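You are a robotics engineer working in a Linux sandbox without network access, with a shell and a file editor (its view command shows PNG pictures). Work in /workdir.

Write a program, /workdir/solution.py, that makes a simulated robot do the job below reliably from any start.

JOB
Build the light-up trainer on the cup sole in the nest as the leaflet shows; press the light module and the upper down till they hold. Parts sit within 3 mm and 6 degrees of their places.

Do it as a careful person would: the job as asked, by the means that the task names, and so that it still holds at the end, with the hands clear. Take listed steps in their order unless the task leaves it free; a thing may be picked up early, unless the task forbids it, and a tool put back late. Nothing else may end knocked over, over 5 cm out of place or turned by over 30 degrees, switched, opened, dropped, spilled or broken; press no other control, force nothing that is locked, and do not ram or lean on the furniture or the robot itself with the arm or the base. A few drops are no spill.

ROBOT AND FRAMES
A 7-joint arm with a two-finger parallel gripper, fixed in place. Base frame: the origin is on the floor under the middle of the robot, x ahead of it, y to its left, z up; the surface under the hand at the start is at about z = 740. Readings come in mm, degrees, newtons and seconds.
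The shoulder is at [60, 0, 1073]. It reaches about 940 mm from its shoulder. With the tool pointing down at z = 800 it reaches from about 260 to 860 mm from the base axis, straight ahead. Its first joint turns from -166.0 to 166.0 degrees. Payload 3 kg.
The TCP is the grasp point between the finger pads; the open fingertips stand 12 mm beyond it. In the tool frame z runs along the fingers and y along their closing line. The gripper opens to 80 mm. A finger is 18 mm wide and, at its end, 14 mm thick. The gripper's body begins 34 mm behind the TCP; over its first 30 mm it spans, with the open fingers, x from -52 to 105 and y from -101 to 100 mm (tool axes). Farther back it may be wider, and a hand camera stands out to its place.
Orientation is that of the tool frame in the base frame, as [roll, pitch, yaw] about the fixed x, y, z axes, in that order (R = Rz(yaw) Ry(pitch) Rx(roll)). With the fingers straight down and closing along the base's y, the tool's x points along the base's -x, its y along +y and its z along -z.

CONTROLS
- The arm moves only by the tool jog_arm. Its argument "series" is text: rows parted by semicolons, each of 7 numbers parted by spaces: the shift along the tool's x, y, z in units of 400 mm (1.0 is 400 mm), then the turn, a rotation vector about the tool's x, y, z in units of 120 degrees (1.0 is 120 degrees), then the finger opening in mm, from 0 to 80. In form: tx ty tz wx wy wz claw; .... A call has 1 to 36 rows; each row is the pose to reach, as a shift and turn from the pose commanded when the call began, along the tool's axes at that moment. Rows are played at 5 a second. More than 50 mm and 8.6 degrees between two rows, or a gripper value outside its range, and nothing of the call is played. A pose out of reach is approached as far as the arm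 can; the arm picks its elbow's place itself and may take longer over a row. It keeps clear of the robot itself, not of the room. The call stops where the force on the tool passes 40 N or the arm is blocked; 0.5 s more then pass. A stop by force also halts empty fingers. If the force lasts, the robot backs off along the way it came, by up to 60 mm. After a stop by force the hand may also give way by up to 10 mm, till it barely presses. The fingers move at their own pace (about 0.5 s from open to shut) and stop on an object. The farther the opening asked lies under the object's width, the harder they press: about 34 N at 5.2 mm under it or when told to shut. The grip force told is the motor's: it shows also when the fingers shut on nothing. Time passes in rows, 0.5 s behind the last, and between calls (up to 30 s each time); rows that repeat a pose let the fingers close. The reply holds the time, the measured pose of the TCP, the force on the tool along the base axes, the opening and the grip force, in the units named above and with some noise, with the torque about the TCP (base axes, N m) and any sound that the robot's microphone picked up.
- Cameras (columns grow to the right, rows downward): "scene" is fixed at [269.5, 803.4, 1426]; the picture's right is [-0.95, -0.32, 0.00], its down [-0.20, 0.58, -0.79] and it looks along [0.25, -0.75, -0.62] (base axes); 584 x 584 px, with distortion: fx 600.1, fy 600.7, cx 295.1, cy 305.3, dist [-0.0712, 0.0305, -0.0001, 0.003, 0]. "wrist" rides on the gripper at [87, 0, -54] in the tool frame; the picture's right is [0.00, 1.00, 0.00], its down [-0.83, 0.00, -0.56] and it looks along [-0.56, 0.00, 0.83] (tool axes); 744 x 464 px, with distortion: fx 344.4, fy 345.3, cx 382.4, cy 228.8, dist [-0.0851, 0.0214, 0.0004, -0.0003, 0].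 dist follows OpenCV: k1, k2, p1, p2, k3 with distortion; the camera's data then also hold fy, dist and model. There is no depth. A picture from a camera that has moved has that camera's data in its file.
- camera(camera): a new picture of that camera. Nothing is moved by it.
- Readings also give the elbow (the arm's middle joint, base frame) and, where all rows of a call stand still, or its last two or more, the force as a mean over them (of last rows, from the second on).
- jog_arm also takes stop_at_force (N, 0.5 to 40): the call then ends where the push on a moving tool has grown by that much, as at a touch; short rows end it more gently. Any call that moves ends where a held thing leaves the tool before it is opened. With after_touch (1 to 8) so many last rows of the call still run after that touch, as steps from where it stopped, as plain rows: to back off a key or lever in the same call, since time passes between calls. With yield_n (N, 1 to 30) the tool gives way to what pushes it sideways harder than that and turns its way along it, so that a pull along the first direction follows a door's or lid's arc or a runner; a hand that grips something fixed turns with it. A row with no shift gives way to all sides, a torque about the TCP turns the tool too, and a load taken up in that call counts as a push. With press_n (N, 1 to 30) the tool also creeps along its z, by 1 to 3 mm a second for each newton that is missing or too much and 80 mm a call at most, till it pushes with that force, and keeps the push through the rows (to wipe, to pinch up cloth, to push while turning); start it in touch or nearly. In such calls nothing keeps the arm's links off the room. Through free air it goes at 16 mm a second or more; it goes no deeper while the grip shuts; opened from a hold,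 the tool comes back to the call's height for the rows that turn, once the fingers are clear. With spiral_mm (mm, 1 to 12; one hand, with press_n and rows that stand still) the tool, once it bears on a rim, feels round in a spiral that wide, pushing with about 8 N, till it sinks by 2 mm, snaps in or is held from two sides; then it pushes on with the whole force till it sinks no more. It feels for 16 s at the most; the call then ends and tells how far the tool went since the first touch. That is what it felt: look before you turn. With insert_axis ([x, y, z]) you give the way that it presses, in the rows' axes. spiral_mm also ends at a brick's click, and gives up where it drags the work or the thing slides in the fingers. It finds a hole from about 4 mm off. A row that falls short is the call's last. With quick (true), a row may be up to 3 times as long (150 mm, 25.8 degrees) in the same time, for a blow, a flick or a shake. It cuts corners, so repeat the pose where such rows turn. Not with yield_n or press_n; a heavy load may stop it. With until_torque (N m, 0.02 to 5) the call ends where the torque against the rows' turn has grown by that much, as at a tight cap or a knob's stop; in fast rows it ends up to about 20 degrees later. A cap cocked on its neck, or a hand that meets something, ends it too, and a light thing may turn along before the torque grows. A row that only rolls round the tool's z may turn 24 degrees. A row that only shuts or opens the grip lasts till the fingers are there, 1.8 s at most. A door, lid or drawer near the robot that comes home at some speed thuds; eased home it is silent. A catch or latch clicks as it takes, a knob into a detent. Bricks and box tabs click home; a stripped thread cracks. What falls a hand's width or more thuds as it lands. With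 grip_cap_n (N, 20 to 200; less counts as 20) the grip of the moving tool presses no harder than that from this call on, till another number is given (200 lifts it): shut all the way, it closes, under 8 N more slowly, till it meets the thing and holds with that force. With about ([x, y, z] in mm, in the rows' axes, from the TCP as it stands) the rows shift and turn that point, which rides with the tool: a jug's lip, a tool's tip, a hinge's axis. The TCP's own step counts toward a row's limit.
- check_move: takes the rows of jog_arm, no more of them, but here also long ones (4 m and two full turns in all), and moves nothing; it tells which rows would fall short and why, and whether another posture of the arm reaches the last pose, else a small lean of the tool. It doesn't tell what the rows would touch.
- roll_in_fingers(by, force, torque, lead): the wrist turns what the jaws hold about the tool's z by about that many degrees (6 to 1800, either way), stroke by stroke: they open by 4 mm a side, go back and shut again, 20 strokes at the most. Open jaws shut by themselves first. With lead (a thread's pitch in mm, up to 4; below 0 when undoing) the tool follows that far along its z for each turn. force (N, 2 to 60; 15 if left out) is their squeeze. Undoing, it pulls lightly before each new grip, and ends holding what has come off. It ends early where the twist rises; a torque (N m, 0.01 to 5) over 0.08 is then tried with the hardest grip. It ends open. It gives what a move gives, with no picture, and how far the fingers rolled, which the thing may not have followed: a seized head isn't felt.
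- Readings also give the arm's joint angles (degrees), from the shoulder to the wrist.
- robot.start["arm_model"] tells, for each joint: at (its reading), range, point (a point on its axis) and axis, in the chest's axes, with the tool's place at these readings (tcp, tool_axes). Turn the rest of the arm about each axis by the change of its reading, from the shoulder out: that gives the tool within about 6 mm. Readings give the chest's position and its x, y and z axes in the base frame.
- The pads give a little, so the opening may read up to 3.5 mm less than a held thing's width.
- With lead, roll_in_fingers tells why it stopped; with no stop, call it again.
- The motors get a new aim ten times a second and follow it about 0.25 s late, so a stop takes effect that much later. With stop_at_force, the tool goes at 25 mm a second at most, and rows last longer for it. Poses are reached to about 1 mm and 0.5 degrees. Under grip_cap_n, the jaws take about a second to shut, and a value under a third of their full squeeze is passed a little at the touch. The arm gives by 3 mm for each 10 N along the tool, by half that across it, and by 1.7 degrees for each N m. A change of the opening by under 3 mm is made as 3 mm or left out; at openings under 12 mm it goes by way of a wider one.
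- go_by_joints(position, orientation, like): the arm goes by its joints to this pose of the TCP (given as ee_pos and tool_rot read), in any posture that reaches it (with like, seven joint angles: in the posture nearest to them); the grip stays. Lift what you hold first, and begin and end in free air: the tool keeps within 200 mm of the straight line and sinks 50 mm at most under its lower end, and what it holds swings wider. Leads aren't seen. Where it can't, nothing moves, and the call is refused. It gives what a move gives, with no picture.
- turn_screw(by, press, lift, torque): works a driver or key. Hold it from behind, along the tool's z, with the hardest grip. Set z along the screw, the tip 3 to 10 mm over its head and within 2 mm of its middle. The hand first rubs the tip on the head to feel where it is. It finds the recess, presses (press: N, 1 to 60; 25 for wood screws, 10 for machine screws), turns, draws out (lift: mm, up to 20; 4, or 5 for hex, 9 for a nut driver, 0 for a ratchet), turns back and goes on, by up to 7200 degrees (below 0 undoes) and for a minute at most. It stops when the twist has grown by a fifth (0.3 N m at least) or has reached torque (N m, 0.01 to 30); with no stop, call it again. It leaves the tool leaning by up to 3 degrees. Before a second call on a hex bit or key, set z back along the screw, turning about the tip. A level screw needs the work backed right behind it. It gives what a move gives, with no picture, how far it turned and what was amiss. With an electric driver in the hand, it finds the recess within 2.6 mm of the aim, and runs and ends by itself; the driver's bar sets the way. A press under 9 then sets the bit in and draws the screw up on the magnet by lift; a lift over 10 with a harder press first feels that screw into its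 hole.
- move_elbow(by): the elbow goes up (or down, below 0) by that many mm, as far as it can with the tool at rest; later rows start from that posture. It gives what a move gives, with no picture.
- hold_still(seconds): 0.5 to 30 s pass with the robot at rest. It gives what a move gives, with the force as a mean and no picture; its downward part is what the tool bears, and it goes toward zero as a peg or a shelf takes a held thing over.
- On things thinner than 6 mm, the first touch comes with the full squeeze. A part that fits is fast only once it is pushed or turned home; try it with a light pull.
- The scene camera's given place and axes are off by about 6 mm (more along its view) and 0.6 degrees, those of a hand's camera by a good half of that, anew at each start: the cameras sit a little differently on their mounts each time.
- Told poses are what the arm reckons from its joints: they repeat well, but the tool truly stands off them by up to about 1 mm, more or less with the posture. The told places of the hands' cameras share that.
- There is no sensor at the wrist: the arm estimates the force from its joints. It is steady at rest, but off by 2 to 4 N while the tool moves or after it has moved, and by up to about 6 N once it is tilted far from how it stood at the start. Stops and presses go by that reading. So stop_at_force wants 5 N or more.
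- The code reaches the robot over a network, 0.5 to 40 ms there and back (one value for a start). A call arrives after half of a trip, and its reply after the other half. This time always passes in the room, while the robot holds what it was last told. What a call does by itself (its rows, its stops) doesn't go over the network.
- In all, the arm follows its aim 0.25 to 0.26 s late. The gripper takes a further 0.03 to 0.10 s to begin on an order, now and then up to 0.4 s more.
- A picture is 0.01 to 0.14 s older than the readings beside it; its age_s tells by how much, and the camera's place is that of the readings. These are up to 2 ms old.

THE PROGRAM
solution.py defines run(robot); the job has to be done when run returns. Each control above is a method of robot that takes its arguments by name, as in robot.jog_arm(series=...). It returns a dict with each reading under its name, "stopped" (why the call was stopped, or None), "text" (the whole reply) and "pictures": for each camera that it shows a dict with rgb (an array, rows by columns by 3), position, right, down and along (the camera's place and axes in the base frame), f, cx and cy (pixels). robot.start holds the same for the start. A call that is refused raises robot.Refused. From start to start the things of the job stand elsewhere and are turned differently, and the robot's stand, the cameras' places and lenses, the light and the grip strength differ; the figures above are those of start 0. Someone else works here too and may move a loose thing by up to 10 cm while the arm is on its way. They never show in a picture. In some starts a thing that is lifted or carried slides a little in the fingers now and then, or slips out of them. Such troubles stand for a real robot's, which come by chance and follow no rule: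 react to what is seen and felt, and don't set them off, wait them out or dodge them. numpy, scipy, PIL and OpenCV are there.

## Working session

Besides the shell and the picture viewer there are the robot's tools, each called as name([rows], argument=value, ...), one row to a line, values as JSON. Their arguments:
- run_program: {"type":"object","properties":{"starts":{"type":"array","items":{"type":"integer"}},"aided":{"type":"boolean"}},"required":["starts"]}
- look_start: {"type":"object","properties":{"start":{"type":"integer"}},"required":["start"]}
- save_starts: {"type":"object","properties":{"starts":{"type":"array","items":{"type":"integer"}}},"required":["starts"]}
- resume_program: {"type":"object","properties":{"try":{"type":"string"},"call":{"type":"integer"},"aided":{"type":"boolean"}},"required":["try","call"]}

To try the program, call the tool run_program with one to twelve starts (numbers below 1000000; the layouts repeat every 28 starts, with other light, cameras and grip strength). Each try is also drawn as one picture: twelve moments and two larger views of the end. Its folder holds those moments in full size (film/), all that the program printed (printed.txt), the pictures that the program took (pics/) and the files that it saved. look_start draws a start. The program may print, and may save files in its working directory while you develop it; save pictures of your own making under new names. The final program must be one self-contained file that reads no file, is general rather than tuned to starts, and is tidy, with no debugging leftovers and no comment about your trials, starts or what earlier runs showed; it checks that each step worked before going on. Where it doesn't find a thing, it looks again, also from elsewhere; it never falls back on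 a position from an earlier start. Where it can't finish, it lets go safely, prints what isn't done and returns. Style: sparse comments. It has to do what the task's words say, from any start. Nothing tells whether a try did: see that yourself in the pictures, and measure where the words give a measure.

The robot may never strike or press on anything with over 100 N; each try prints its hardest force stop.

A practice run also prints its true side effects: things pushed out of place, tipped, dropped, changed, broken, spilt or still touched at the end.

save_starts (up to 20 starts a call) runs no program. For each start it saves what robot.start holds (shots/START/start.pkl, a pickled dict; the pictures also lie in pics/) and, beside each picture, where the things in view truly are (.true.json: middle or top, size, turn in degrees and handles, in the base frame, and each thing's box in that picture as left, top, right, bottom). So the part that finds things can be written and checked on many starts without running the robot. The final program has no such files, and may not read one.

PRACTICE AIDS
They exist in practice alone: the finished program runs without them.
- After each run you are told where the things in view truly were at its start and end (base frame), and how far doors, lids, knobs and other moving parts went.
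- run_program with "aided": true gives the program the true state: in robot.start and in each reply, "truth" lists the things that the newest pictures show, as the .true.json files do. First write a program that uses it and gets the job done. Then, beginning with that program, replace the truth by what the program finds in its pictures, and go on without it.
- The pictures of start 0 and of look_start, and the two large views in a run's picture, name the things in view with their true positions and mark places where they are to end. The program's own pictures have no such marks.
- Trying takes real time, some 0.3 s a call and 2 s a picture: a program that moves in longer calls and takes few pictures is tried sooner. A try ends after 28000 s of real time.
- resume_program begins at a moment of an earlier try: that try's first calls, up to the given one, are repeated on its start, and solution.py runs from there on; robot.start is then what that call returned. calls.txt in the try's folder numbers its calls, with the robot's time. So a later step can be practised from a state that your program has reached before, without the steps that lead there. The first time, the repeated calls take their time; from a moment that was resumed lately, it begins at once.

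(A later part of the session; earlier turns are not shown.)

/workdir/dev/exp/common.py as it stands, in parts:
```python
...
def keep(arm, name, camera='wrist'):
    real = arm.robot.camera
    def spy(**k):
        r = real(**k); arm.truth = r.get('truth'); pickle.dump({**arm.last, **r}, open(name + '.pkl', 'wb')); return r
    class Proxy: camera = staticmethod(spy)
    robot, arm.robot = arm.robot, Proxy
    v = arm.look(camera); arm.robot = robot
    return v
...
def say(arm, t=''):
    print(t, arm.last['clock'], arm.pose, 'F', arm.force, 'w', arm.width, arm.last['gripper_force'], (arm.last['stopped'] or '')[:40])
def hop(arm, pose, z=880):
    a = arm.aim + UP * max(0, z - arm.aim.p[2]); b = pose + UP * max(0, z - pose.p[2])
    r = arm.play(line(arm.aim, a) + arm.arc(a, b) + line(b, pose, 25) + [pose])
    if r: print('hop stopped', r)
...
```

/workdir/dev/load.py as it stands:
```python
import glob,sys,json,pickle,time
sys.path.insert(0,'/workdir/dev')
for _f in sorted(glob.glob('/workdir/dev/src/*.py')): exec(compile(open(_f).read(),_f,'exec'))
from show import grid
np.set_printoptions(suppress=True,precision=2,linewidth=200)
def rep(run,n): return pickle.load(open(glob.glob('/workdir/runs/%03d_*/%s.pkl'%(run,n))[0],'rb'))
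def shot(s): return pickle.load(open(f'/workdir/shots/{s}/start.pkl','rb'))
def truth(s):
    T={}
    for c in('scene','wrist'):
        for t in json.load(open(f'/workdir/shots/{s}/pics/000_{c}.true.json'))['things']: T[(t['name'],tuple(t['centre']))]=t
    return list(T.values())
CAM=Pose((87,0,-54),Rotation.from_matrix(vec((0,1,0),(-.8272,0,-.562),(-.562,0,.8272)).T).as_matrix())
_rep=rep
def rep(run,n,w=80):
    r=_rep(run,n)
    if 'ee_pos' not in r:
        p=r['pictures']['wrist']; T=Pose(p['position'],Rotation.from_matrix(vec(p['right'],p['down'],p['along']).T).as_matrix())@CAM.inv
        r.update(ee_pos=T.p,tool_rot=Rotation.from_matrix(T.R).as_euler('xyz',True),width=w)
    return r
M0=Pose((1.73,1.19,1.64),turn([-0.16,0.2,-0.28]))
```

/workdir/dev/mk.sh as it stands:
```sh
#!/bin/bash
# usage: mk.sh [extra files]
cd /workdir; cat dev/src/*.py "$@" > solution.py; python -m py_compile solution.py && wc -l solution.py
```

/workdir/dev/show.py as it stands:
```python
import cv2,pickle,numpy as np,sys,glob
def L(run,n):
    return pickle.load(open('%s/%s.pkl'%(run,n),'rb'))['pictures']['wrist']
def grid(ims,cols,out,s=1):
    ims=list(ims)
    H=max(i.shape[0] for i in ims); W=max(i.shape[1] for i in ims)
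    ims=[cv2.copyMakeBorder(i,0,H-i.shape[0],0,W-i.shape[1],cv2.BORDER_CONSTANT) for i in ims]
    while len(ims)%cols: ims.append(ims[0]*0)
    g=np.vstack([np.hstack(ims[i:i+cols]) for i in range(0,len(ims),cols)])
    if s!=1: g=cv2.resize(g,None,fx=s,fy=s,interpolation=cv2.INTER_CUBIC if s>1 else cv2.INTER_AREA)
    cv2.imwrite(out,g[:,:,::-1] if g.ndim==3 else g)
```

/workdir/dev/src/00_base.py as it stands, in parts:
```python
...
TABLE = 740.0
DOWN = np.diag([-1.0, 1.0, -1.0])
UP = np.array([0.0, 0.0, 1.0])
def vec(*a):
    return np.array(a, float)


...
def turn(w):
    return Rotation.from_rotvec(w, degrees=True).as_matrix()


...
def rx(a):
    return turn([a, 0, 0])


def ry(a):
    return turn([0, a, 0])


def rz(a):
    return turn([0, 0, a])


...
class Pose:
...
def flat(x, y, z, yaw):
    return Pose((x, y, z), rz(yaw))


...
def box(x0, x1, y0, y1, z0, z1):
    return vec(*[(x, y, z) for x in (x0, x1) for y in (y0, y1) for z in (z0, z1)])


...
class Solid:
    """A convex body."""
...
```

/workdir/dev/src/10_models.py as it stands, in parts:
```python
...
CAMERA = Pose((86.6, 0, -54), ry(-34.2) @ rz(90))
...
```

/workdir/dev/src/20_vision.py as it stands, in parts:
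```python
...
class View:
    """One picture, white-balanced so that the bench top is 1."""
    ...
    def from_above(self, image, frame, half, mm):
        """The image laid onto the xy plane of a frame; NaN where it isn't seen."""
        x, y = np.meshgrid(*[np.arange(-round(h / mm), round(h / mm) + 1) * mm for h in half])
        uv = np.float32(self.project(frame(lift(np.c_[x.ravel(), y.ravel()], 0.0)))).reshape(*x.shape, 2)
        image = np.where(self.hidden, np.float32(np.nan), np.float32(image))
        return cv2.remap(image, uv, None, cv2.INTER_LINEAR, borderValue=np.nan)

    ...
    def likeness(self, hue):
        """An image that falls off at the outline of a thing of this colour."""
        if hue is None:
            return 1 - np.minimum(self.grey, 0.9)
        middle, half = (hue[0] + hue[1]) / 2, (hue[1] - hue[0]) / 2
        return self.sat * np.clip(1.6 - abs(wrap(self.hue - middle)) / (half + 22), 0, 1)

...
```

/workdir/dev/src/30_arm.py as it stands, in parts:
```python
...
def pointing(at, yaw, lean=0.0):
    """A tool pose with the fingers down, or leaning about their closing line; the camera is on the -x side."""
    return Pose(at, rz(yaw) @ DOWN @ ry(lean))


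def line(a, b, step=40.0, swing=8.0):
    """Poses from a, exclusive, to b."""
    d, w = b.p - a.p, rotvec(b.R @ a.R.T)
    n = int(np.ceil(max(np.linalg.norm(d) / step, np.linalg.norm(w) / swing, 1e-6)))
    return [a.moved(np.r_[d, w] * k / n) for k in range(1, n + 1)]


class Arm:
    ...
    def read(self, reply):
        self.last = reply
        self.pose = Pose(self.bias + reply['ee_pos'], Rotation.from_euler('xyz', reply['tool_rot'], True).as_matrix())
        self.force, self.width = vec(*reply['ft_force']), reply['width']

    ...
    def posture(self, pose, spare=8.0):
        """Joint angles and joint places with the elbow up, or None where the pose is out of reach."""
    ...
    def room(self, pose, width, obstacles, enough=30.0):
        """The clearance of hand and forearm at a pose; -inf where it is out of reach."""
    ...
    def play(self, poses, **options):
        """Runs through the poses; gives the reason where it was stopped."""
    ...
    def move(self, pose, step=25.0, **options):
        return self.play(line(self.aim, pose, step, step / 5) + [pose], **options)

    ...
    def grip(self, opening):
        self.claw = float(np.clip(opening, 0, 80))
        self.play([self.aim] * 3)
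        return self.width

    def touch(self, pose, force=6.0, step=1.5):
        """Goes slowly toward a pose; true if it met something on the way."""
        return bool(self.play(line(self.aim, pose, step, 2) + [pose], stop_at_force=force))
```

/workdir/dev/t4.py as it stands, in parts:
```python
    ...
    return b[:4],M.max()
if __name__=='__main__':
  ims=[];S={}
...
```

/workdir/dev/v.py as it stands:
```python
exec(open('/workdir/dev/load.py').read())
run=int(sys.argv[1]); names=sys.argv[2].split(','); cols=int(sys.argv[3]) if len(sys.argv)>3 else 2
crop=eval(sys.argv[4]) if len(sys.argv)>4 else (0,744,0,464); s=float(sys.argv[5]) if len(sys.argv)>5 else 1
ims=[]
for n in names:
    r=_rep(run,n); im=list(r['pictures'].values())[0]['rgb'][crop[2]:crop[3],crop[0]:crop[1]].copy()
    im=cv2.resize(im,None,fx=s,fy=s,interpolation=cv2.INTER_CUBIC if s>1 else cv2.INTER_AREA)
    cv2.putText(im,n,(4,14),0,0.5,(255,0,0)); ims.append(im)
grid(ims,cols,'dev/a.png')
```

View /workdir/dev/a.png

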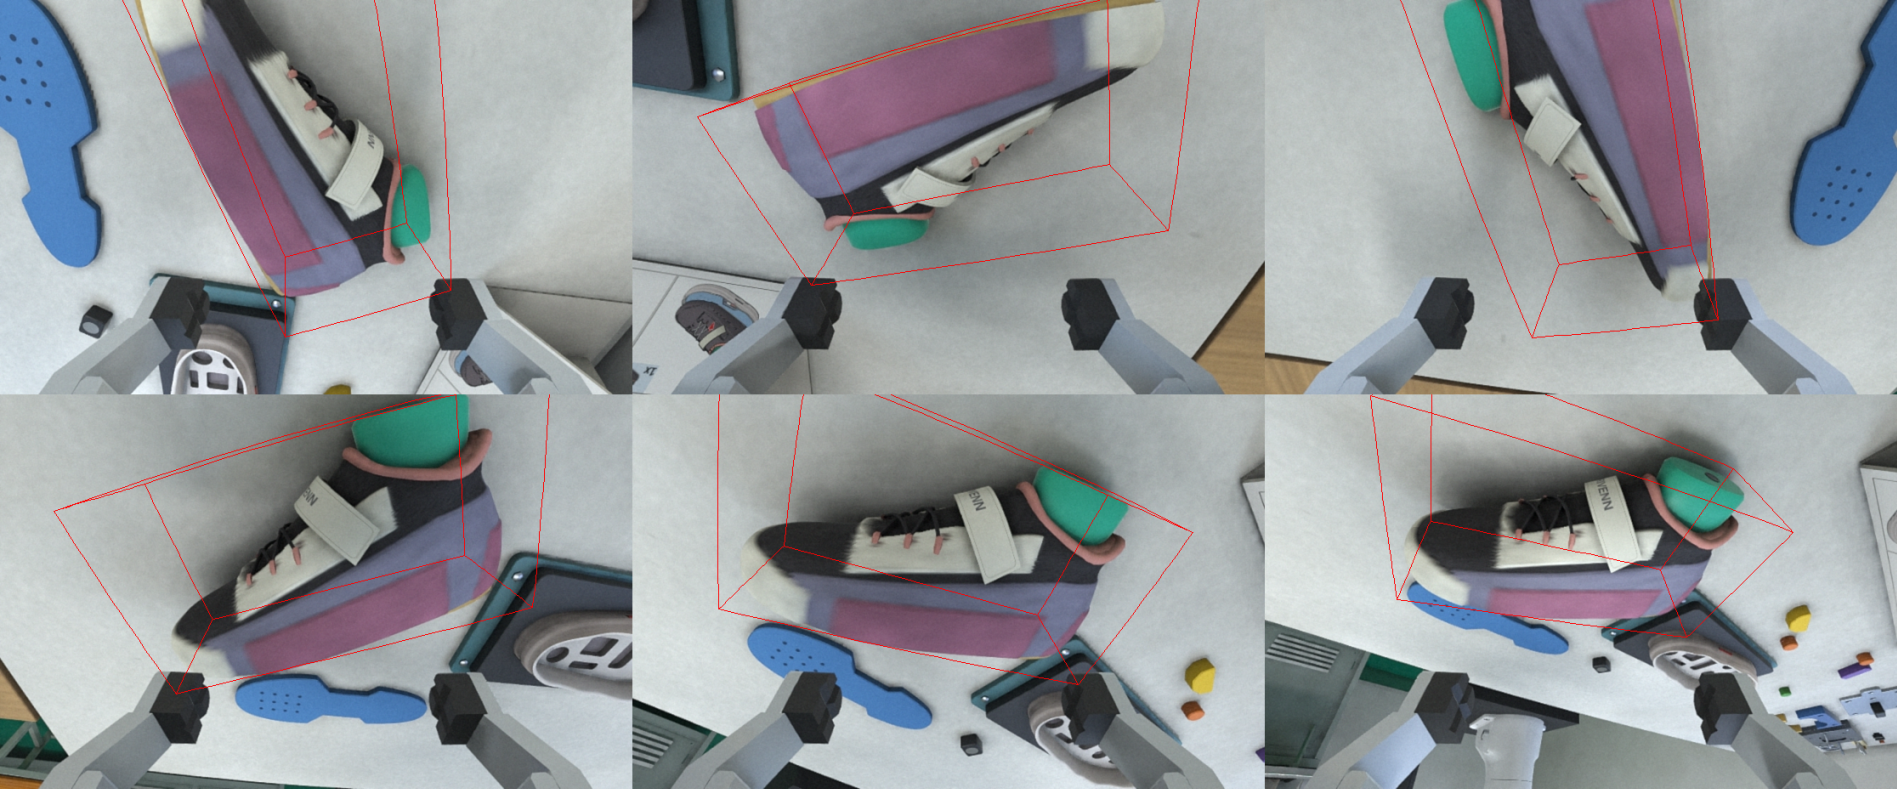

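```bash
cd /workdir; cat > dev/t14.py <<'E'
exec(open('/workdir/dev/load.py').read())
nests=pickle.load(open('dev/nests.pkl','rb')) if 0 else None
import os
print(open('dev/t6.py').read()[:600] if os.path.exists('dev/t6.py') else '')
n=pickle.load(open('dev/nests.pkl','rb')); print(type(n), list(n.items())[:2] if isinstance(n,dict) else n[:2])
class R: start=shot(0)
a=Arm(R)
# reach of leaning tool at z=764 and z=850
for z,lean in ((764,48),(850,48),(764,40),(850,56)):
  print('z',z,'lean',lean)
  for d in range(0,181,30):
    ok=[]
    for r in range(300,920,20):
        # fingers point toward direction d (0 = outward)
        ps=[a.posture(P,5) for P in (pointing((60+r,0,z),d,-lean),pointing((60+r,0,z),d+180,lean),pointing((60+r,0,z),-d,-lean),pointing((60+r,0,z),-d+180,lean))]
        ok.append(''.join('x' if p else '.' for p in ps))
    print(d,[ ''.join(o[k] for o in ok) for k in range(4)])
E
python dev/t14.py
```

```text
exec(open('dev/load.py').read())
S={}
for s in range(28):
    d=shot(s); t=time.time(); C=[]
    for cam in('scene','wrist'):
        v=View(d,cam)
        for a,b in nest_candidates(v):
            m,p=match_pockets(v,b); C.append((a+m,a,m,p,cam))
    C.sort(key=lambda c:-c[0]); S[s]=[c for c in C if c[4]=='scene'][0][3] if s!=22 else C[0][3]
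    print(s,' '.join('%.2f+%.2f %s %d,%d,%d;'%(c[1],c[2],c[4][0],*c[3].p[:2],c[3].yaw) for c in C[:3]))
pickle.dump({s:(p.p,p.yaw) for s,p in S.items()},open('dev/nests.pkl','wb'))
vs=[View(rep(5,'cal%02d'%k)) for k in range(18)]
sc,so=match_pockets(vs[5
<class 'dict'> [(0, (array([618. ,  34. , 761.6]), np.float64(-90.00000000000003))), (1, (array([462.67, 476.98, 761.6 ]), np.float64(-44.00000000000001)))]
z 764 lean 48
0 ['......................xxxxxxxx.', '......................xxxxxxxx.', '......................xxxxxxxx.', '......................xxxxxxxx.']
30 ['xxxxxxxxxxxxxxxxxxxxxxxxxxxxxx.', '...............................', '.........................xxxxx.', 'xxxxxxxxxxxxxxxxxxxxxxxxxxxxxx.']
60 ['xxxxxxxxxxxxxxxxxxxxxxxxxxxx...', 'xxxxxxxxxxxxxxxxxxxxxxxxxxxx...', '.........................xxx...', 'xxxxxxxxxxxxxxxxxxxxxxxxxxxx...']
90 ['xxxxxxxxxxxxxxxxxxxxxxxx.......', 'xxxxxxxxxxxxxxxxxxxxxxxx.......', '...............................', 'xxxxxxxxxxxxxxxxxxxxxxxx.......']
120 ['xxxxxxxxxxxxxxxxxxxx...........', 'xxxxxxxxxxxxxxxxxxxx...........', '...............................', 'xxxxxxxxxxxxxxxxxxxx...........']
150 ['xxxxxxxxxxxxxxxxx..............', 'xxxxxxxxxxxxxxxxx..............', 'xxxxxxxxxxxxxxxxx..............', 'xxxxxxxxxxxxxxxxx..............']
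180 ['xxxxxxxxxxxxxxxx...............', 'xxxxxxxxxxxxxxxx...............', 'xxxxxxxxxxxxxxxx...............', 'xxxxxxxxxxxxxxxx...............']
z 850 lean 48
0 ['....................xxxxxxxxxxx', '....................xxxxxxxxxxx', '....................xxxxxxxxxxx', '....................xxxxxxxxxxx']
30 ['..xxxxxxxxxxxxxxxxxxxxxxxxxxxxx', '...............................', '.......................xxxxxxxx', '..xxxxxxxxxxxxxxxxxxxxxxxxxxxxx']
60 ['.xxxxxxxxxxxxxxxxxxxxxxxxxxx...', '.xxxxxxxxxxxxxxxxxxxxxxxxxxx...', '........................xxxx...', '.xxxxxxxxxxxxxxxxxxxxxxxxxxx...']
90 ['xxxxxxxxxxxxxxxxxxxxxxxxx......', 'xxxxxxxxxxxxxxxxxxxxxxxxx......', '...............................', 'xxxxxxxxxxxxxxxxxxxxxxxxx......']
120 ['xxxxxxxxxxxxxxxxxxxxx..........', 'xxxxxxxxxxxxxxxxxxxxx..........', '...............................', 'xxxxxxxxxxxxxxxxxxxxx..........']
150 ['xxxxxxxxxxxxxxxxxx.............', 'xxxxxxxxxxxxxxxxxx.............', 'xxxxxxxxxxxxxxxxx..............', 'xxxxxxxxxxxxxxxxxx.............']
180 ['xxxxxxxxxxxxxxxxx..............', 'xxxxxxxxxxxxxxxxx..............', 'xxxxxxxxxxxxxxxxx..............', 'xxxxxxxxxxxxxxxxx..............']
z 764 lean 40
0 ['..................xxxxxxxxxxxx.', '..................xxxxxxxxxxxx.', '..................xxxxxxxxxxxx.', '..................xxxxxxxxxxxx.']
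30 ['xxxxxxxxxxxxxxxxxxxxxxxxxxxxx..', '...............................', '......................xxxxxxx..', 'xxxxxxxxxxxxxxxxxxxxxxxxxxxxx..']
60 ['xxxxxxxxxxxxxxxxxxxxxxxxxxxx...', 'xxxxxxxxxxxxxxxxxxxxxxxxxxxx...', '.......................xxxxx...', 'xxxxxxxxxxxxxxxxxxxxxxxxxxxx...']
90 ['xxxxxxxxxxxxxxxxxxxxxxxx.......', 'xxxxxxxxxxxxxxxxxxxxxxxx.......', '...............................', 'xxxxxxxxxxxxxxxxxxxxxxxx.......']
120 ['xxxxxxxxxxxxxxxxxxxxx..........', 'xxxxxxxxxxxxxxxxxxxxx..........', '...............................', 'xxxxxxxxxxxxxxxxxxxxx..........']
150 ['xxxxxxxxxxxxxxxxxxx............', 'xxxxxxxxxxxxxxxxxxx............', 'xxxxxxxxxxxxxxxxxxx............', 'xxxxxxxxxxxxxxxxxxx............']
180 ['xxxxxxxxxxxxxxxxxx.............', 'xxxxxxxxxxxxxxxxxx.............', 'xxxxxxxxxxxxxxxxxx.............', 'xxxxxxxxxxxxxxxxxx.............']
z 850 lean 56
0 ['........................xxxxxxx', '........................xxxxxxx', '........................xxxxxxx', '........................xxxxxxx']
30 ['...xxxxxxxxxxxxxxxxxxxxxxxxxxxx', '...............................', '...........................xxxx', '...xxxxxxxxxxxxxxxxxxxxxxxxxxxx']
60 ['.xxxxxxxxxxxxxxxxxxxxxxxxxxxx..', '.xxxxxxxxxxxxxxxxxxxxxxxxxxxx..', '..........................xxx..', '.xxxxxxxxxxxxxxxxxxxxxxxxxxxx..']
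90 ['xxxxxxxxxxxxxxxxxxxxxxxx.......', 'xxxxxxxxxxxxxxxxxxxxxxxx.......', '...............................', 'xxxxxxxxxxxxxxxxxxxxxxxx.......']
120 ['xxxxxxxxxxxxxxxxxxxx...........', 'xxxxxxxxxxxxxxxxxxxx...........', '...............................', 'xxxxxxxxxxxxxxxxxxxx...........']
150 ['xxxxxxxxxxxxxxxx...............', 'xxxxxxxxxxxxxxxx...............', 'xxxxxxxxxxxxxxxx...............', 'xxxxxxxxxxxxxxxx...............']
180 ['xxxxxxxxxxxxxxx................', 'xxxxxxxxxxxxxxx................', 'xxxxxxxxxxxxxxx................', 'xxxxxxxxxxxxxxx................']
```

```bash
cd /workdir; cat > dev/exp/e7.py <<'E'
def upper_truth(arm):
    return [t for t in arm.truth if t['name'] == 'lasted upper']
def weigh(arm, t):
    arm.read(arm.robot.hold_still(seconds=1.5)); print(t, arm.last.get('mean force'), arm.last['torque'], arm.width)
def cone_grip(phi, z=56):
    # tool z into the shoe, leaning phi from the shoe's -z toward -y; camera on the +y side
    return Pose((-65, 0, z), rx(-phi) @ rz(-90) @ DOWN)
def run(robot):
    arm = Arm(robot); arm.mount = Pose((1.9, 1.1, 1.6), turn([-0.2, 0.2, -0.3]))
    U = Pose((675, 348, 774), rz(114) @ ry(-4.6) @ rx(96))
    G = cone_grip(90, 55)
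    print(G.R, U @ G, arm.posture(U @ G))
    arm.claw = 80
    hop(arm, U @ G + 70 * UP, 900); keep(arm, 'a'); weigh(arm, 'free')
    arm.touch(U @ G, 8, 4); say(arm); keep(arm, 'b')
    arm.grip(0); say(arm); keep(arm, 'c'); print(upper_truth(arm))
    arm.move(arm.aim + 40 * UP, 8); weigh(arm, 'held'); keep(arm, 'd'); print(upper_truth(arm))
    arm.move(arm.aim + 80 * UP, 15); weigh(arm, 'held'); keep(arm, 'e'); keep(arm, 's', 'scene'); print(upper_truth(arm))
    U2 = Pose((430, -200, 774), rz(155) @ ry(-4.6) @ rx(96))
    hop(arm, U2 @ G + 30 * UP, 900); keep(arm, 'f'); print(upper_truth(arm))
    arm.touch(U2 @ G - 3 * UP, 6, 3); say(arm); arm.grip(80); arm.move(arm.aim + 90 * UP); keep(arm, 'g'); print(upper_truth(arm))
E
python - <<'E'
s=open('/workdir/dev/exp/common.py').read()
print(s[:0])
E
dev/mk.sh dev/exp/common.py dev/exp/e7.py
```

```text
785 solution.py
```

resume_program(try="013_start0", call=174, aided=true)

```text
start 0: the program ran to its end; ended at 289 s after 20 calls; force stops 0; side effects: none; picture: runs/017_start0/film.png
truly, at the start (base frame, mm): heel pod middle [715.0, -16.0, 747.0], turned -103.0 degrees; heel pod middle [791.0, -176.0, 747.0], turned 96.0 degrees; heel pod middle [521.0, -209.0, 747.0], turned 138.0 degrees; forefoot pod middle [468.0, -222.0, 747.0], turned -56.0 degrees; forefoot pod middle [645.0, -246.0, 747.0], turned -31.0 degrees; light bar middle [589.0, -125.0, 747.0], turned 85.0 degrees; light bar middle [489.0, -314.0, 747.0], turned -155.0 degrees; arch support middle [769.0, -222.0, 747.0], turned -67.0 degrees; toe pad middle [741.0, 45.0, 748.0], turned 159.0 degrees; midsole middle [471.0, 299.0, 744.0], turned 91.0 degrees; light module middle [481.0, 123.0, 747.0], turned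 67.0 degrees; lasted upper middle [675.0, 348.0, 774.0], turned 114.0 degrees; side ring middle [549.0, -560.0, 750.0], turned -92.0 degrees
truly, at the end (base frame, mm): heel pod middle [610.0, 135.0, 766.0], turned -104.0 degrees; heel pod middle [625.0, 111.0, 762.0], turned 99.0 degrees; heel pod middle [595.0, 111.0, 762.0], turned 138.0 degrees; forefoot pod middle [630.0, 3.0, 762.0], turned -54.0 degrees; forefoot pod middle [594.0, 2.0, 762.0], turned -32.0 degrees; light bar middle [635.0, 74.0, 762.0], turned 90.0 degrees; light bar middle [585.0, 73.0, 762.0], turned -90.0 degrees; arch support middle [610.0, 38.0, 762.0], turned -90.0 degrees; toe pad middle [614.0, -33.0, 762.0], turned -90.0 degrees; midsole middle [471.0, 299.0, 744.0], turned 91.0 degrees; light module middle [610.0, 76.0, 763.0], turned 90.0 degrees; lasted upper middle [433.0, -196.0, 774.0], turned 153.0 degrees; cup sole middle [611.0, 46.0, 766.0], turned -90.0 degrees; side ring middle [549.0, -560.0, 750.0], turned -92.0 degrees; side ring middle [646.0, -560.0, 750.0], turned -88.0 degrees
[[-0.  1.  0.]
 [ 0.  0. -1.]
 [-1. -0. -0.]] (751.1 311.5 763.1 | 175.4 -6.0 -155.5) (array([23.27, 67.79,  0.  , 54.91,  5.  , 63.44, -3.42]), [array([  59.9,    0.2, 1072.9]), array([  59.9,    0.2, 1072.9]), array([ 328.66,  115.77, 1192.38]), array([ 357.35,  128.09, 1115.96]), array([695.16, 273.35, 977.83]), array([695.16, 273.35, 977.83]), array([763.16, 308.02, 862.21])])
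free [-0.09, -0.29, 0.62] [0.06, 0.01, -0.03] 80.0
 269.4 (751.3 311.4 762.5 | 175.4 -5.8 -155.6) F [-1.2 -0.2  0.6] w 80.0 0.0 
 270.8 (751.2 311.7 762.8 | 175.3 -5.8 -155.6) F [-1.2  0.3  0.9] w 60.8 33.9 
[{'name': 'lasted upper', 'centre': [675.0, 348.0, 774.0], 'size': [218.0, 83.0, 116.0], 'yaw': 113.0, 'tilt': 96, 'foot_top_z': [718.0, 830.0]}]
held [-1.03, -0.61, -2.6] [0.0, -0.5, -0.07] 60.8
[{'name': 'lasted upper', 'centre': [675.0, 347.0, 799.0], 'size': [218.0, 83.0, 116.0], 'yaw': 114.0, 'tilt': 81, 'foot_top_z': [741.0, 858.0]}]
held [-0.87, -0.14, -4.66] [-0.05, -0.42, -0.13] 60.8
[{'name': 'lasted upper', 'centre': [675.0, 347.0, 880.0], 'size': [218.0, 83.0, 116.0], 'yaw': 114.0, 'tilt': 81, 'foot_top_z': [821.0, 938.0]}]
[{'name': 'lasted upper', 'centre': [430.0, -202.0, 790.0], 'size': [218.0, 83.0, 116.0], 'yaw': 155.0, 'tilt': 81, 'foot_top_z': [731.0, 849.0]}]
 285.6 (512.4 -177.6 787.4 | 175.1 -6.7 -114.9) F [-1.3 -0.5 -3.4] w 60.8 34.0 stopped in row 5: the force on the tool 
[{'name': 'lasted upper', 'centre': [433.0, -196.0, 774.0], 'size': [218.0, 83.0, 116.0], 'yaw': 153.0, 'tilt': 96, 'foot_top_z': [718.0, 830.0]}]
```

```bash
cd /workdir; python dev/v.py 17 a,b,c,d,f,g 3 "(0,744,0,464)" 0.85
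```

```text
(no output)
```

View /workdir/dev/a.png

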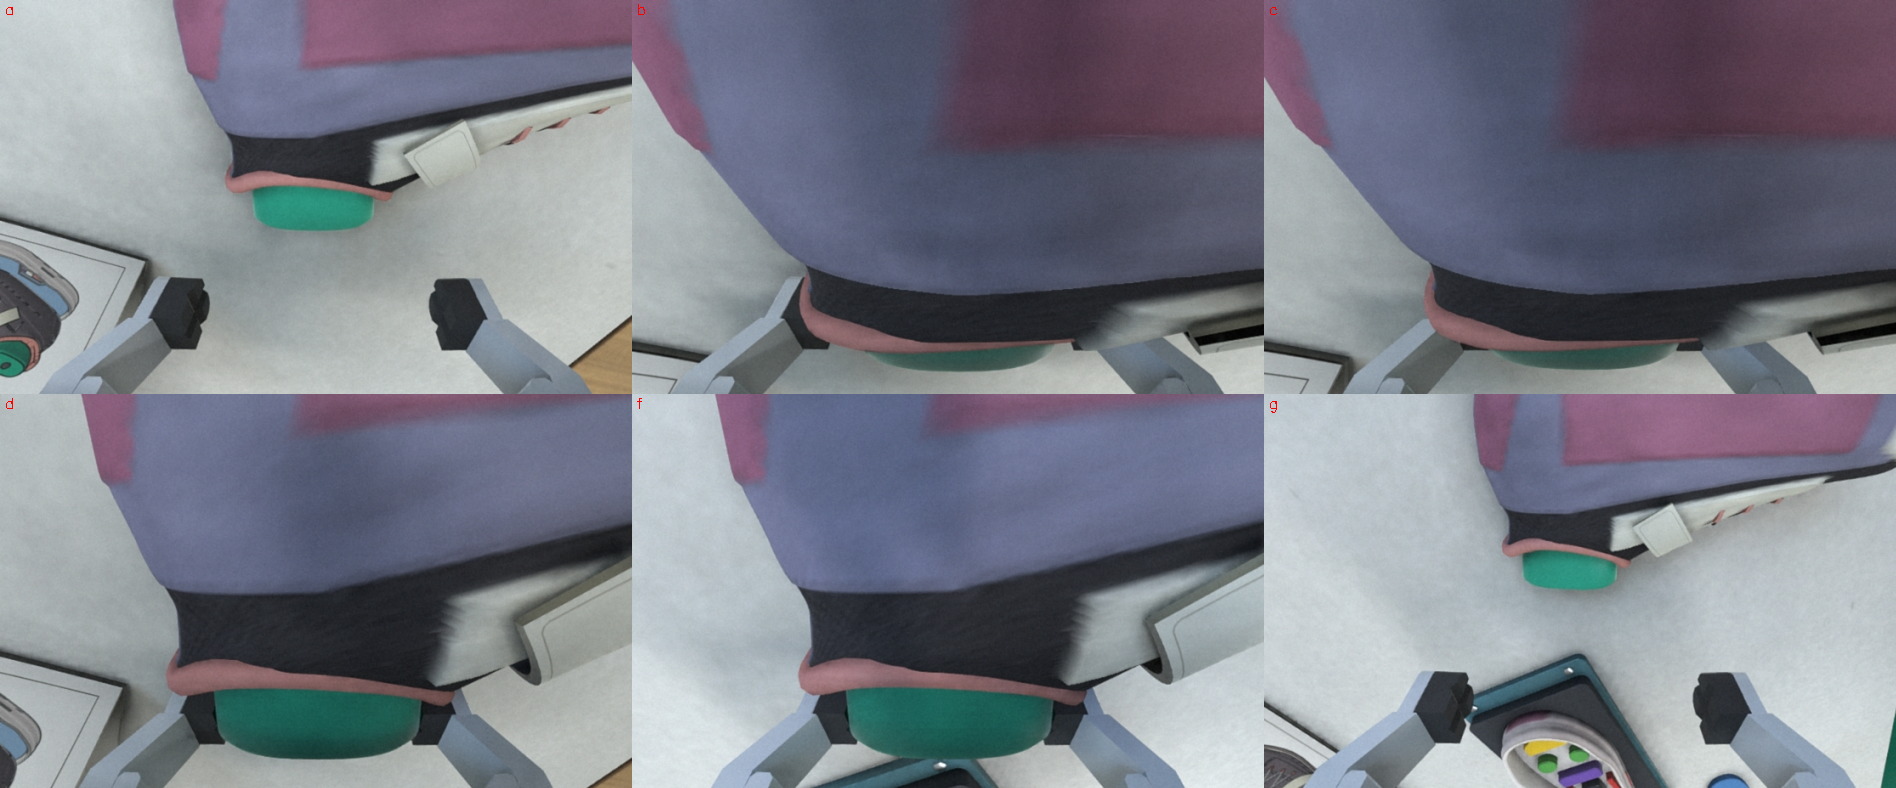

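```bash
cd /workdir; tail -2 runs/017_start0/calls.txt; python - <<'E'
s=open('/workdir/dev/exp/e7.py').read()
s=s[:s.index('def run')]+'''def run(robot):
    arm = Arm(robot); arm.mount = Pose((1.9, 1.1, 1.6), turn([-0.2, 0.2, -0.3]))
    U = Pose((433, -196, 774), rz(153) @ ry(-4.6) @ rx(96))
    G = cone_grip(48, 57)
    print(U @ G, arm.posture(U @ G)[0])
    arm.claw = 80
    hop(arm, U @ G @ Pose((0, 0, -60)), 880); keep(arm, 'a')
    arm.touch(U @ G, 8, 4); say(arm); keep(arm, 'b')
    arm.grip(0); say(arm); keep(arm, 'c'); print(upper_truth(arm))
    body = box(-105, 105, -40, 40, -58, -20)
    path = []
    for f in np.linspace(0, 1, 25):
        P = Pose(U.p, rz(153) @ ry(-4.6 * (1 - f)) @ rx(96 * (1 - f)))
        P = P + UP * (TABLE + 12 - P(body)[:, 2].min() - (1 - f) * 10)
        path.append(P @ G)
    print(arm.posture(path[-1])[0])
    arm.play(line(arm.aim, path[0], 5) + path[1:13]); keep(arm, 'd'); print(upper_truth(arm))
    arm.play(path[13:] + path[-1:]); say(arm); keep(arm, 'e'); print(upper_truth(arm)); print(arm.last['joint angles'])
    arm.touch(arm.aim - 20 * UP, 9, 2); say(arm); keep(arm, 'f'); print(upper_truth(arm))
    arm.grip(80); arm.move(arm.aim @ Pose((0, 0, -60))); keep(arm, 'g'); print(upper_truth(arm))
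    c = vec(*upper_truth(arm)[0]['centre'])
    n = 0
    for yaw in (-110, -65, -20, 25, 70, 115, 160):
        for lean, dist in ((34, 250), (-10, 270), (-30, 260)):
            R = pointing((0, 0, 0), yaw, lean).R
            C = Pose(R=R) @ CAMERA
            P = Pose(c - dist * C.R[:, 2] - C.p, R)
            if arm.room(P, 80, [Solid(box(-120, 120, -120, 120, -60, 62) + c)]) > 10:
                hop(arm, P, 940); keep(arm, 'up%02d' % n); n += 1
    print(n)
'''
open('/workdir/dev/exp/e8.py','w').write(s)
E
dev/mk.sh dev/exp/common.py dev/exp/e8.py
```

```text
193 288.8 s jog_arm
194 288.8 s camera
801 solution.py
```

resume_program(try="017_start0", call=193, aided=true)

```text
start 0: the program ran to its end; ended at 354 s after 47 calls; force stops 0; side effects: none; picture: runs/018_start0/film.png
truly, at the start (base frame, mm): heel pod middle [715.0, -16.0, 747.0], turned -103.0 degrees; heel pod middle [791.0, -176.0, 747.0], turned 96.0 degrees; heel pod middle [521.0, -209.0, 747.0], turned 138.0 degrees; forefoot pod middle [468.0, -222.0, 747.0], turned -56.0 degrees; forefoot pod middle [645.0, -246.0, 747.0], turned -31.0 degrees; light bar middle [589.0, -125.0, 747.0], turned 85.0 degrees; light bar middle [489.0, -314.0, 747.0], turned -155.0 degrees; arch support middle [769.0, -222.0, 747.0], turned -67.0 degrees; toe pad middle [741.0, 45.0, 748.0], turned 159.0 degrees; midsole middle [471.0, 299.0, 744.0], turned 91.0 degrees; light module middle [481.0, 123.0, 747.0], turned 67.0 degrees; lasted upper middle [675.0, 348.0, 774.0], turned 114.0 degrees; side ring middle [549.0, -560.0, 750.0], turned -92.0 degrees
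truly, at the end (base frame, mm): heel pod middle [610.0, 135.0, 766.0], turned -104.0 degrees; heel pod middle [625.0, 111.0, 762.0], turned 99.0 degrees; heel pod middle [595.0, 111.0, 762.0], turned 138.0 degrees; forefoot pod middle [630.0, 3.0, 762.0], turned -54.0 degrees; forefoot pod middle [594.0, 2.0, 762.0], turned -32.0 degrees; light bar middle [635.0, 74.0, 762.0], turned 90.0 degrees; light bar middle [585.0, 73.0, 762.0], turned -90.0 degrees; arch support middle [610.0, 38.0, 762.0], turned -90.0 degrees; toe pad middle [614.0, -33.0, 762.0], turned -90.0 degrees; midsole middle [471.0, 299.0, 744.0], turned 91.0 degrees; light module middle [610.0, 76.0, 763.0], turned 90.0 degrees; lasted upper middle [443.0, -183.0, 798.0], turned 153.0 degrees; cup sole middle [611.0, 46.0, 766.0], turned -90.0 degrees; side ring middle [549.0, -560.0, 750.0], turned -92.0 degrees; side ring middle [646.0, -560.0, 750.0], turned -88.0 degrees; mould lid middle [773.0, -535.0, 757.0], turned -92.0 degrees
(516.0 -174.7 762.8 | 173.1 -47.8 -111.9) [ -8.26  36.08   0.   120.43 -52.27  60.25 -31.19]
 295.4 (517.0 -174.6 763.1 | 173.4 -47.9 -112.0) F [-2.4  1.4  1. ] w 80.0 0.0 
 296.8 (517.1 -174.6 763.2 | 173.3 -47.9 -112.0) F [-1.9  0.8  1.1] w 61.1 33.6 
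[{'name': 'lasted upper', 'centre': [434.0, -197.0, 774.0], 'size': [218.0, 83.0, 116.0], 'yaw': 152.0, 'tilt': 96, 'foot_top_z': [718.0, 830.0]}]
[ -41.27   18.94    0.    129.87   55.06   61.47 -145.16]
[{'name': 'lasted upper', 'centre': [437.0, -192.0, 812.0], 'size': [218.0, 83.0, 116.0], 'yaw': 154.0, 'tilt': 39, 'foot_top_z': [737.0, 888.0]}]
 303.5 (491.8 -225.7 868.0 | -179.6 47.7 -116.7) F [ 1.4 -1.2 -4.2] w 60.8 34.3 
[{'name': 'lasted upper', 'centre': [439.0, -190.0, 809.0], 'size': [218.0, 83.0, 116.0], 'yaw': 154.0, 'tilt': 9, 'foot_top_z': [744.0, 874.0]}]
[-95.0, 30.8, 54.5, 132.7, 30.0, 46.1, -129.2]
 305.3 (492.2 -225.7 861.5 | 179.5 47.8 -117.3) F [ 0.2  0.5 -2.8] w 60.8 34.3 stopped in row 6: the force on the tool 
[{'name': 'lasted upper', 'centre': [439.0, -189.0, 803.0], 'size': [218.0, 83.0, 116.0], 'yaw': 154.0, 'tilt': 9, 'foot_top_z': [739.0, 867.0]}]
[{'name': 'lasted upper', 'centre': [443.0, -183.0, 798.0], 'size': [218.0, 83.0, 116.0], 'yaw': 153.0, 'tilt': 0, 'foot_top_z': [740.0, 855.0]}]
16
```

```bash
cd /workdir; python dev/v.py 18 up00,up01,up02,up03,up04,up05,up06,up07,up08,up09,up10,up11,up12,up13,up14,up15 4 "(0,744,0,464)" 0.66
```

```text
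(no output)
```

View /workdir/dev/a.png

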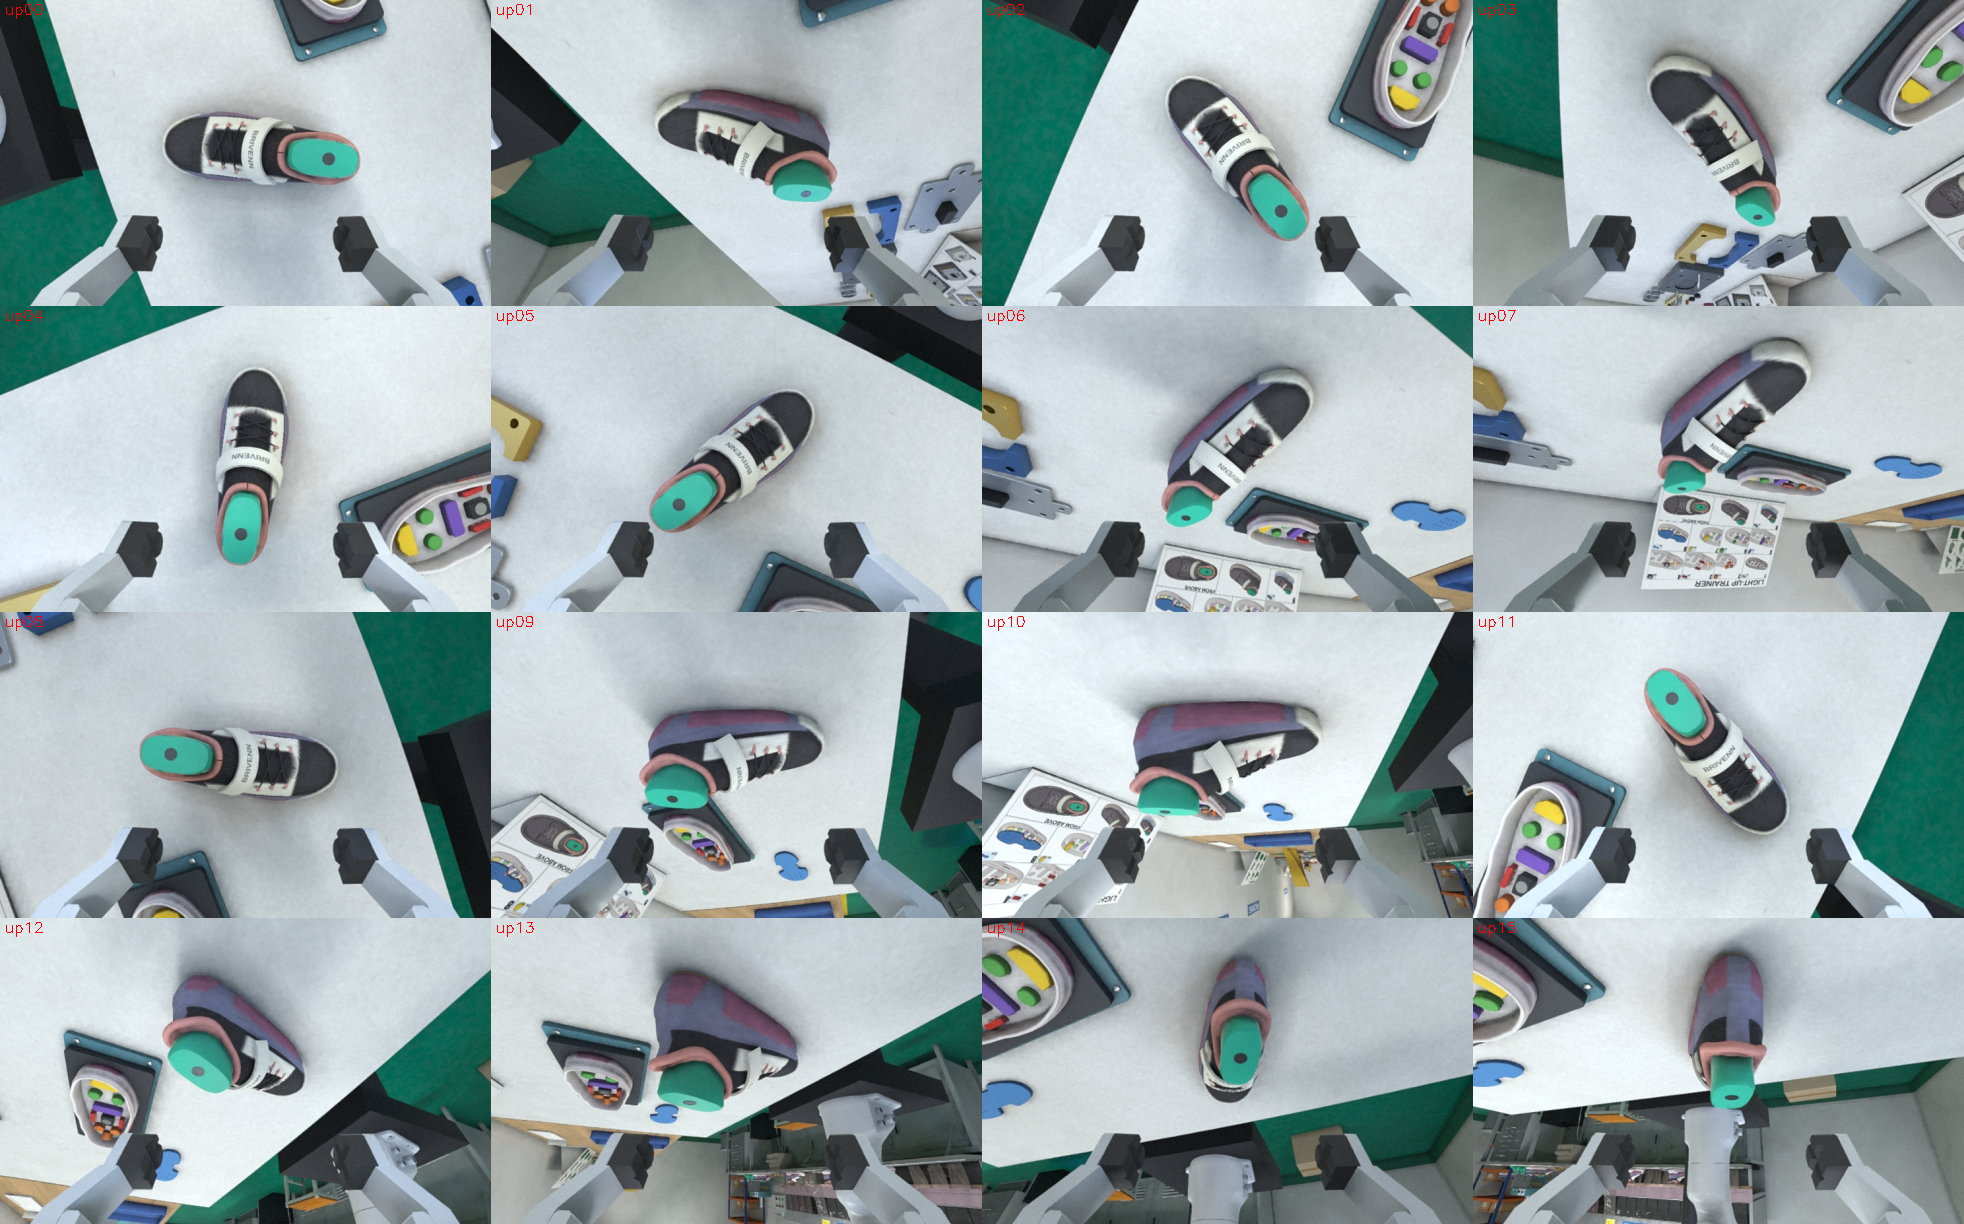

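```bash
cd /workdir; cat > dev/t15.py <<'E'
exec(open('/workdir/dev/load.py').read())
M=Pose((1.9, 1.1, 1.6), turn([-0.2, 0.2, -0.3]))
V=[View(rep(18,'up%02d'%k),'wrist',M) for k in range(16)]
U=flat(443,-183,740,153)
def rect(v,F,half,mm):
    im=np.dstack([v.from_above(v.pic['rgb'][:,:,k],F,half,mm) for k in range(3)])
    return np.uint8(np.nan_to_num(im))[::-1].copy()
def gridded(im,half,mm,o=(0,0),st=10):
    for x in range(-200,200,st):
        c=int(round((x-o[0]+half[0])/mm)); 
        if 0<=c<im.shape[1]: im[::3,c]=(255,255,0); cv2.putText(im,str(x),(c+1,10),0,0.33,(255,0,0))
    for y in range(-200,200,st):
        r=int(round((half[1]-y+o[1])/mm))
        if 0<=r<im.shape[0]: im[r,::3]=(255,255,0); cv2.putText(im,str(y),(1,r-1),0,0.33,(255,0,0))
    return im
if __name__=='__main__':
  ims=[]
  for z,x in ((115,-65),(28,75)):
    a=[rect(V[k],U@flat(x,0,z,0),(48,42),0.16) for k in (0,2,4,5,8,11)]
    ims.append(gridded(np.uint8(np.mean(a,0)),(48,42),0.16,(x,0)))
  a=[rect(V[k],U@flat(75,0,22,0),(48,42),0.16) for k in (0,2,4,5,8,11,1,3,6,7)]
  ims.append(gridded(np.uint8(np.mean(a,0)),(48,42),0.16,(75,0)))
  for k,y in ((10,30),(9,30),(1,-30)):
    ims.append(gridded(rect(V[k],U@Pose((0,y,55),rx(90)),(120,65),0.4),(120,65),0.4,(0,55),20))
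  grid(ims,3,'dev/a.png')
E
python dev/t15.py
```

```text
(no output)
```

View /workdir/dev/a.png

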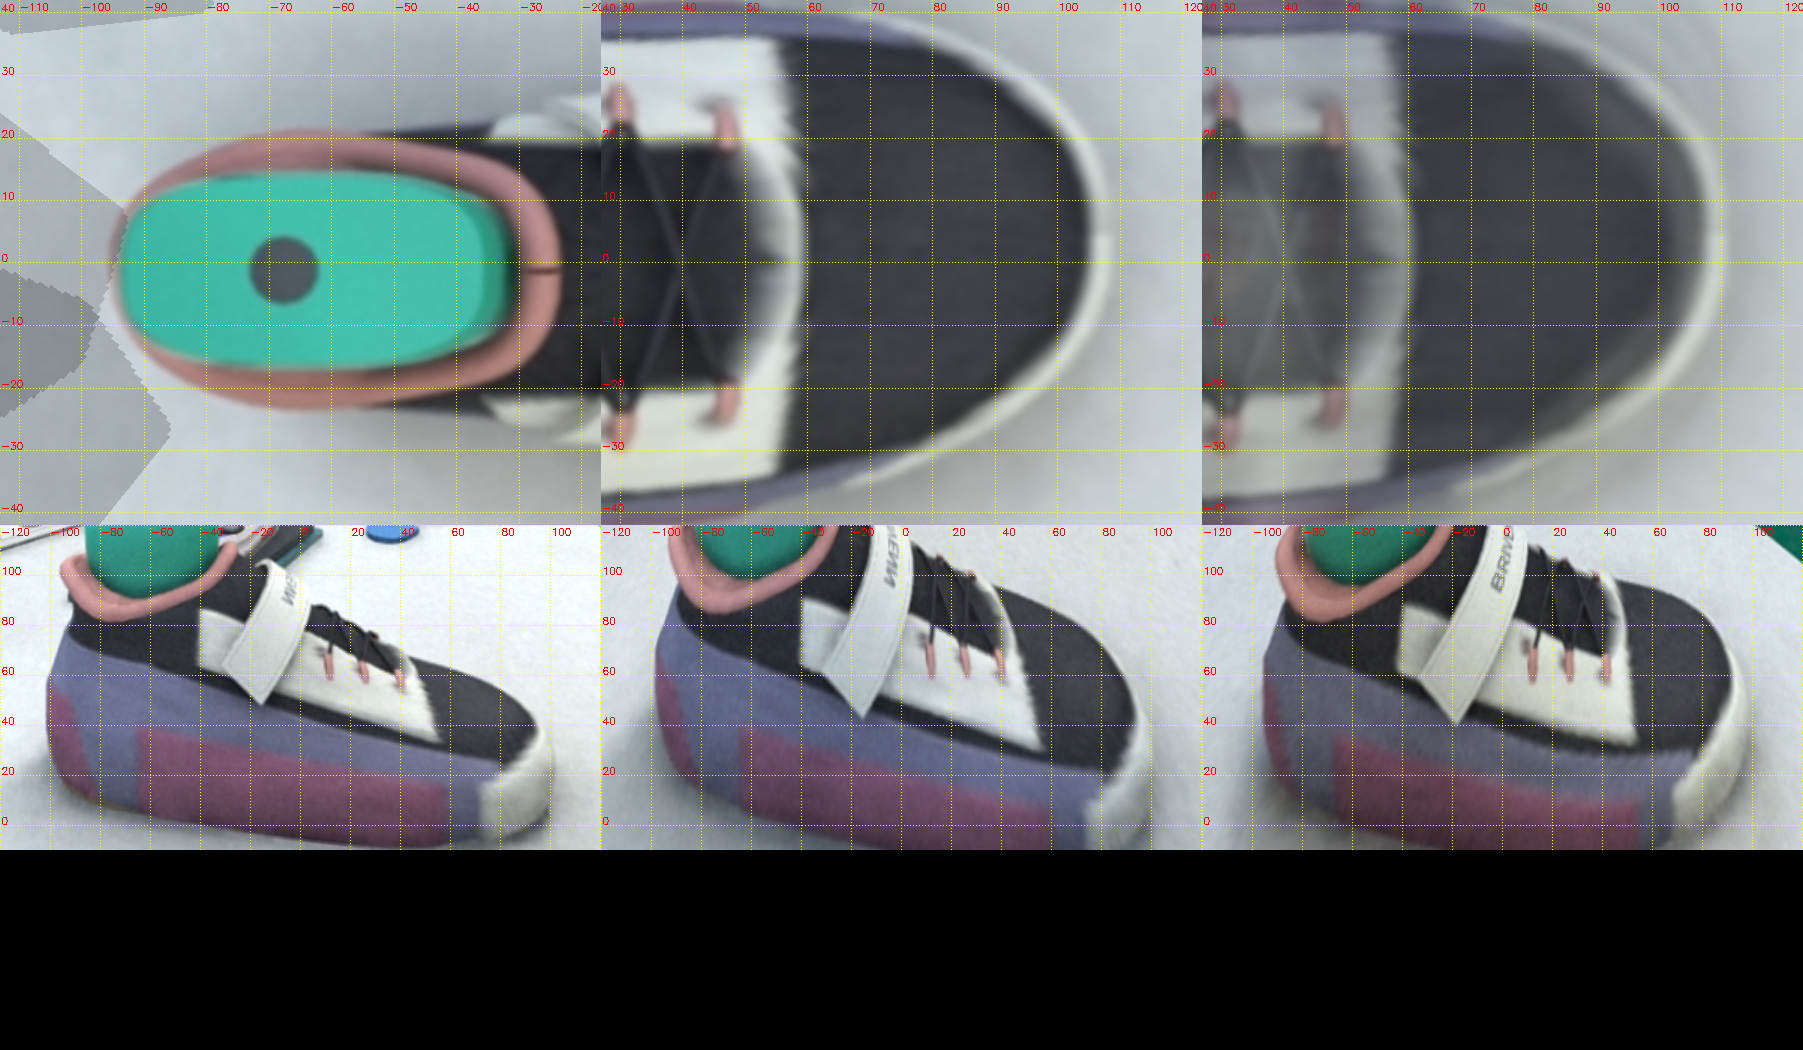

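```bash
cd /workdir; cat > dev/t16.py <<'E'
src=open('/workdir/dev/t15.py').read(); exec(src[:src.index("if __name__")])
W=[View(rep(6,'mid%d'%k),'wrist',M0) for k in range(4)]
F=flat(471,299,748,91)
a=[rect(v,F,(115,50),0.125) for v in W]
L=[np.nan_to_num(v.from_above(v.likeness((195,230,.3)),F,(115,50),0.125),nan=9)[::-1] for v in W]
print([ (l>8).mean() for l in L])
m=np.min(L,0); th=(np.median(m[m>0.3][m[m>.3]<5])+0.05)/2; print(th)
c=max(cv2.findContours(np.uint8(m>th),cv2.RETR_EXTERNAL,cv2.CHAIN_APPROX_NONE)[0],key=len)
p=cv2.approxPolyDP(c,2.2,True)[:,0]; xy=np.c_[p[:,0]*.125-115,50-p[:,1]*.125]
print(len(xy),xy.round(1).tolist())
im=gridded(a[0],(115,50),0.125); cv2.polylines(im,[p],True,(255,0,0),1)
grid([im],1,'dev/a.png')
E
python dev/t16.py
```

```text
[np.float64(0.0), np.float64(0.17097924172730855), np.float64(0.0), np.float64(0.0)]
0.30548587
60 [[106.8, 8.6], [106.1, 12.2], [104.4, 16.9], [102.8, 19.9], [99.8, 23.8], [95.8, 27.5], [87.5, 32.5], [78.8, 35.6], [65.4, 38.6], [53.2, 39.9], [39.8, 40.0], [28.6, 39.4], [25.5, 38.6], [23.9, 37.2], [11.1, 22.0], [8.5, 19.9], [-32.8, 20.0], [-34.2, 20.9], [-42.4, 29.5], [-44.6, 30.4], [-66.2, 27.4], [-82.2, 23.8], [-93.5, 18.9], [-97.8, 16.1], [-100.8, 13.4], [-103.1, 10.6], [-105.2, 6.1], [-105.9, 3.2], [-106.1, -1.6], [-105.9, -4.2], [-104.6, -8.4], [-102.1, -12.6], [-99.4, -15.5], [-94.5, -19.0], [-91.2, -20.8], [-84.1, -23.6], [-76.9, -25.9], [-62.1, -28.8], [-44.8, -30.9], [-41.9, -29.4], [-34.5, -21.5], [-32.9, -20.6], [7.8, -20.6], [9.6, -21.2], [20.9, -35.0], [24.2, -38.6], [25.2, -39.2], [27.2, -39.6], [32.5, -39.6], [44.6, -38.6], [59.6, -35.8], [74.5, -30.9], [83.2, -27.1], [90.6, -23.0], [94.4, -20.5], [99.2, -16.1], [103.9, -9.8], [105.1, -7.0], [106.4, -2.4], [106.9, 2.8]]
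```

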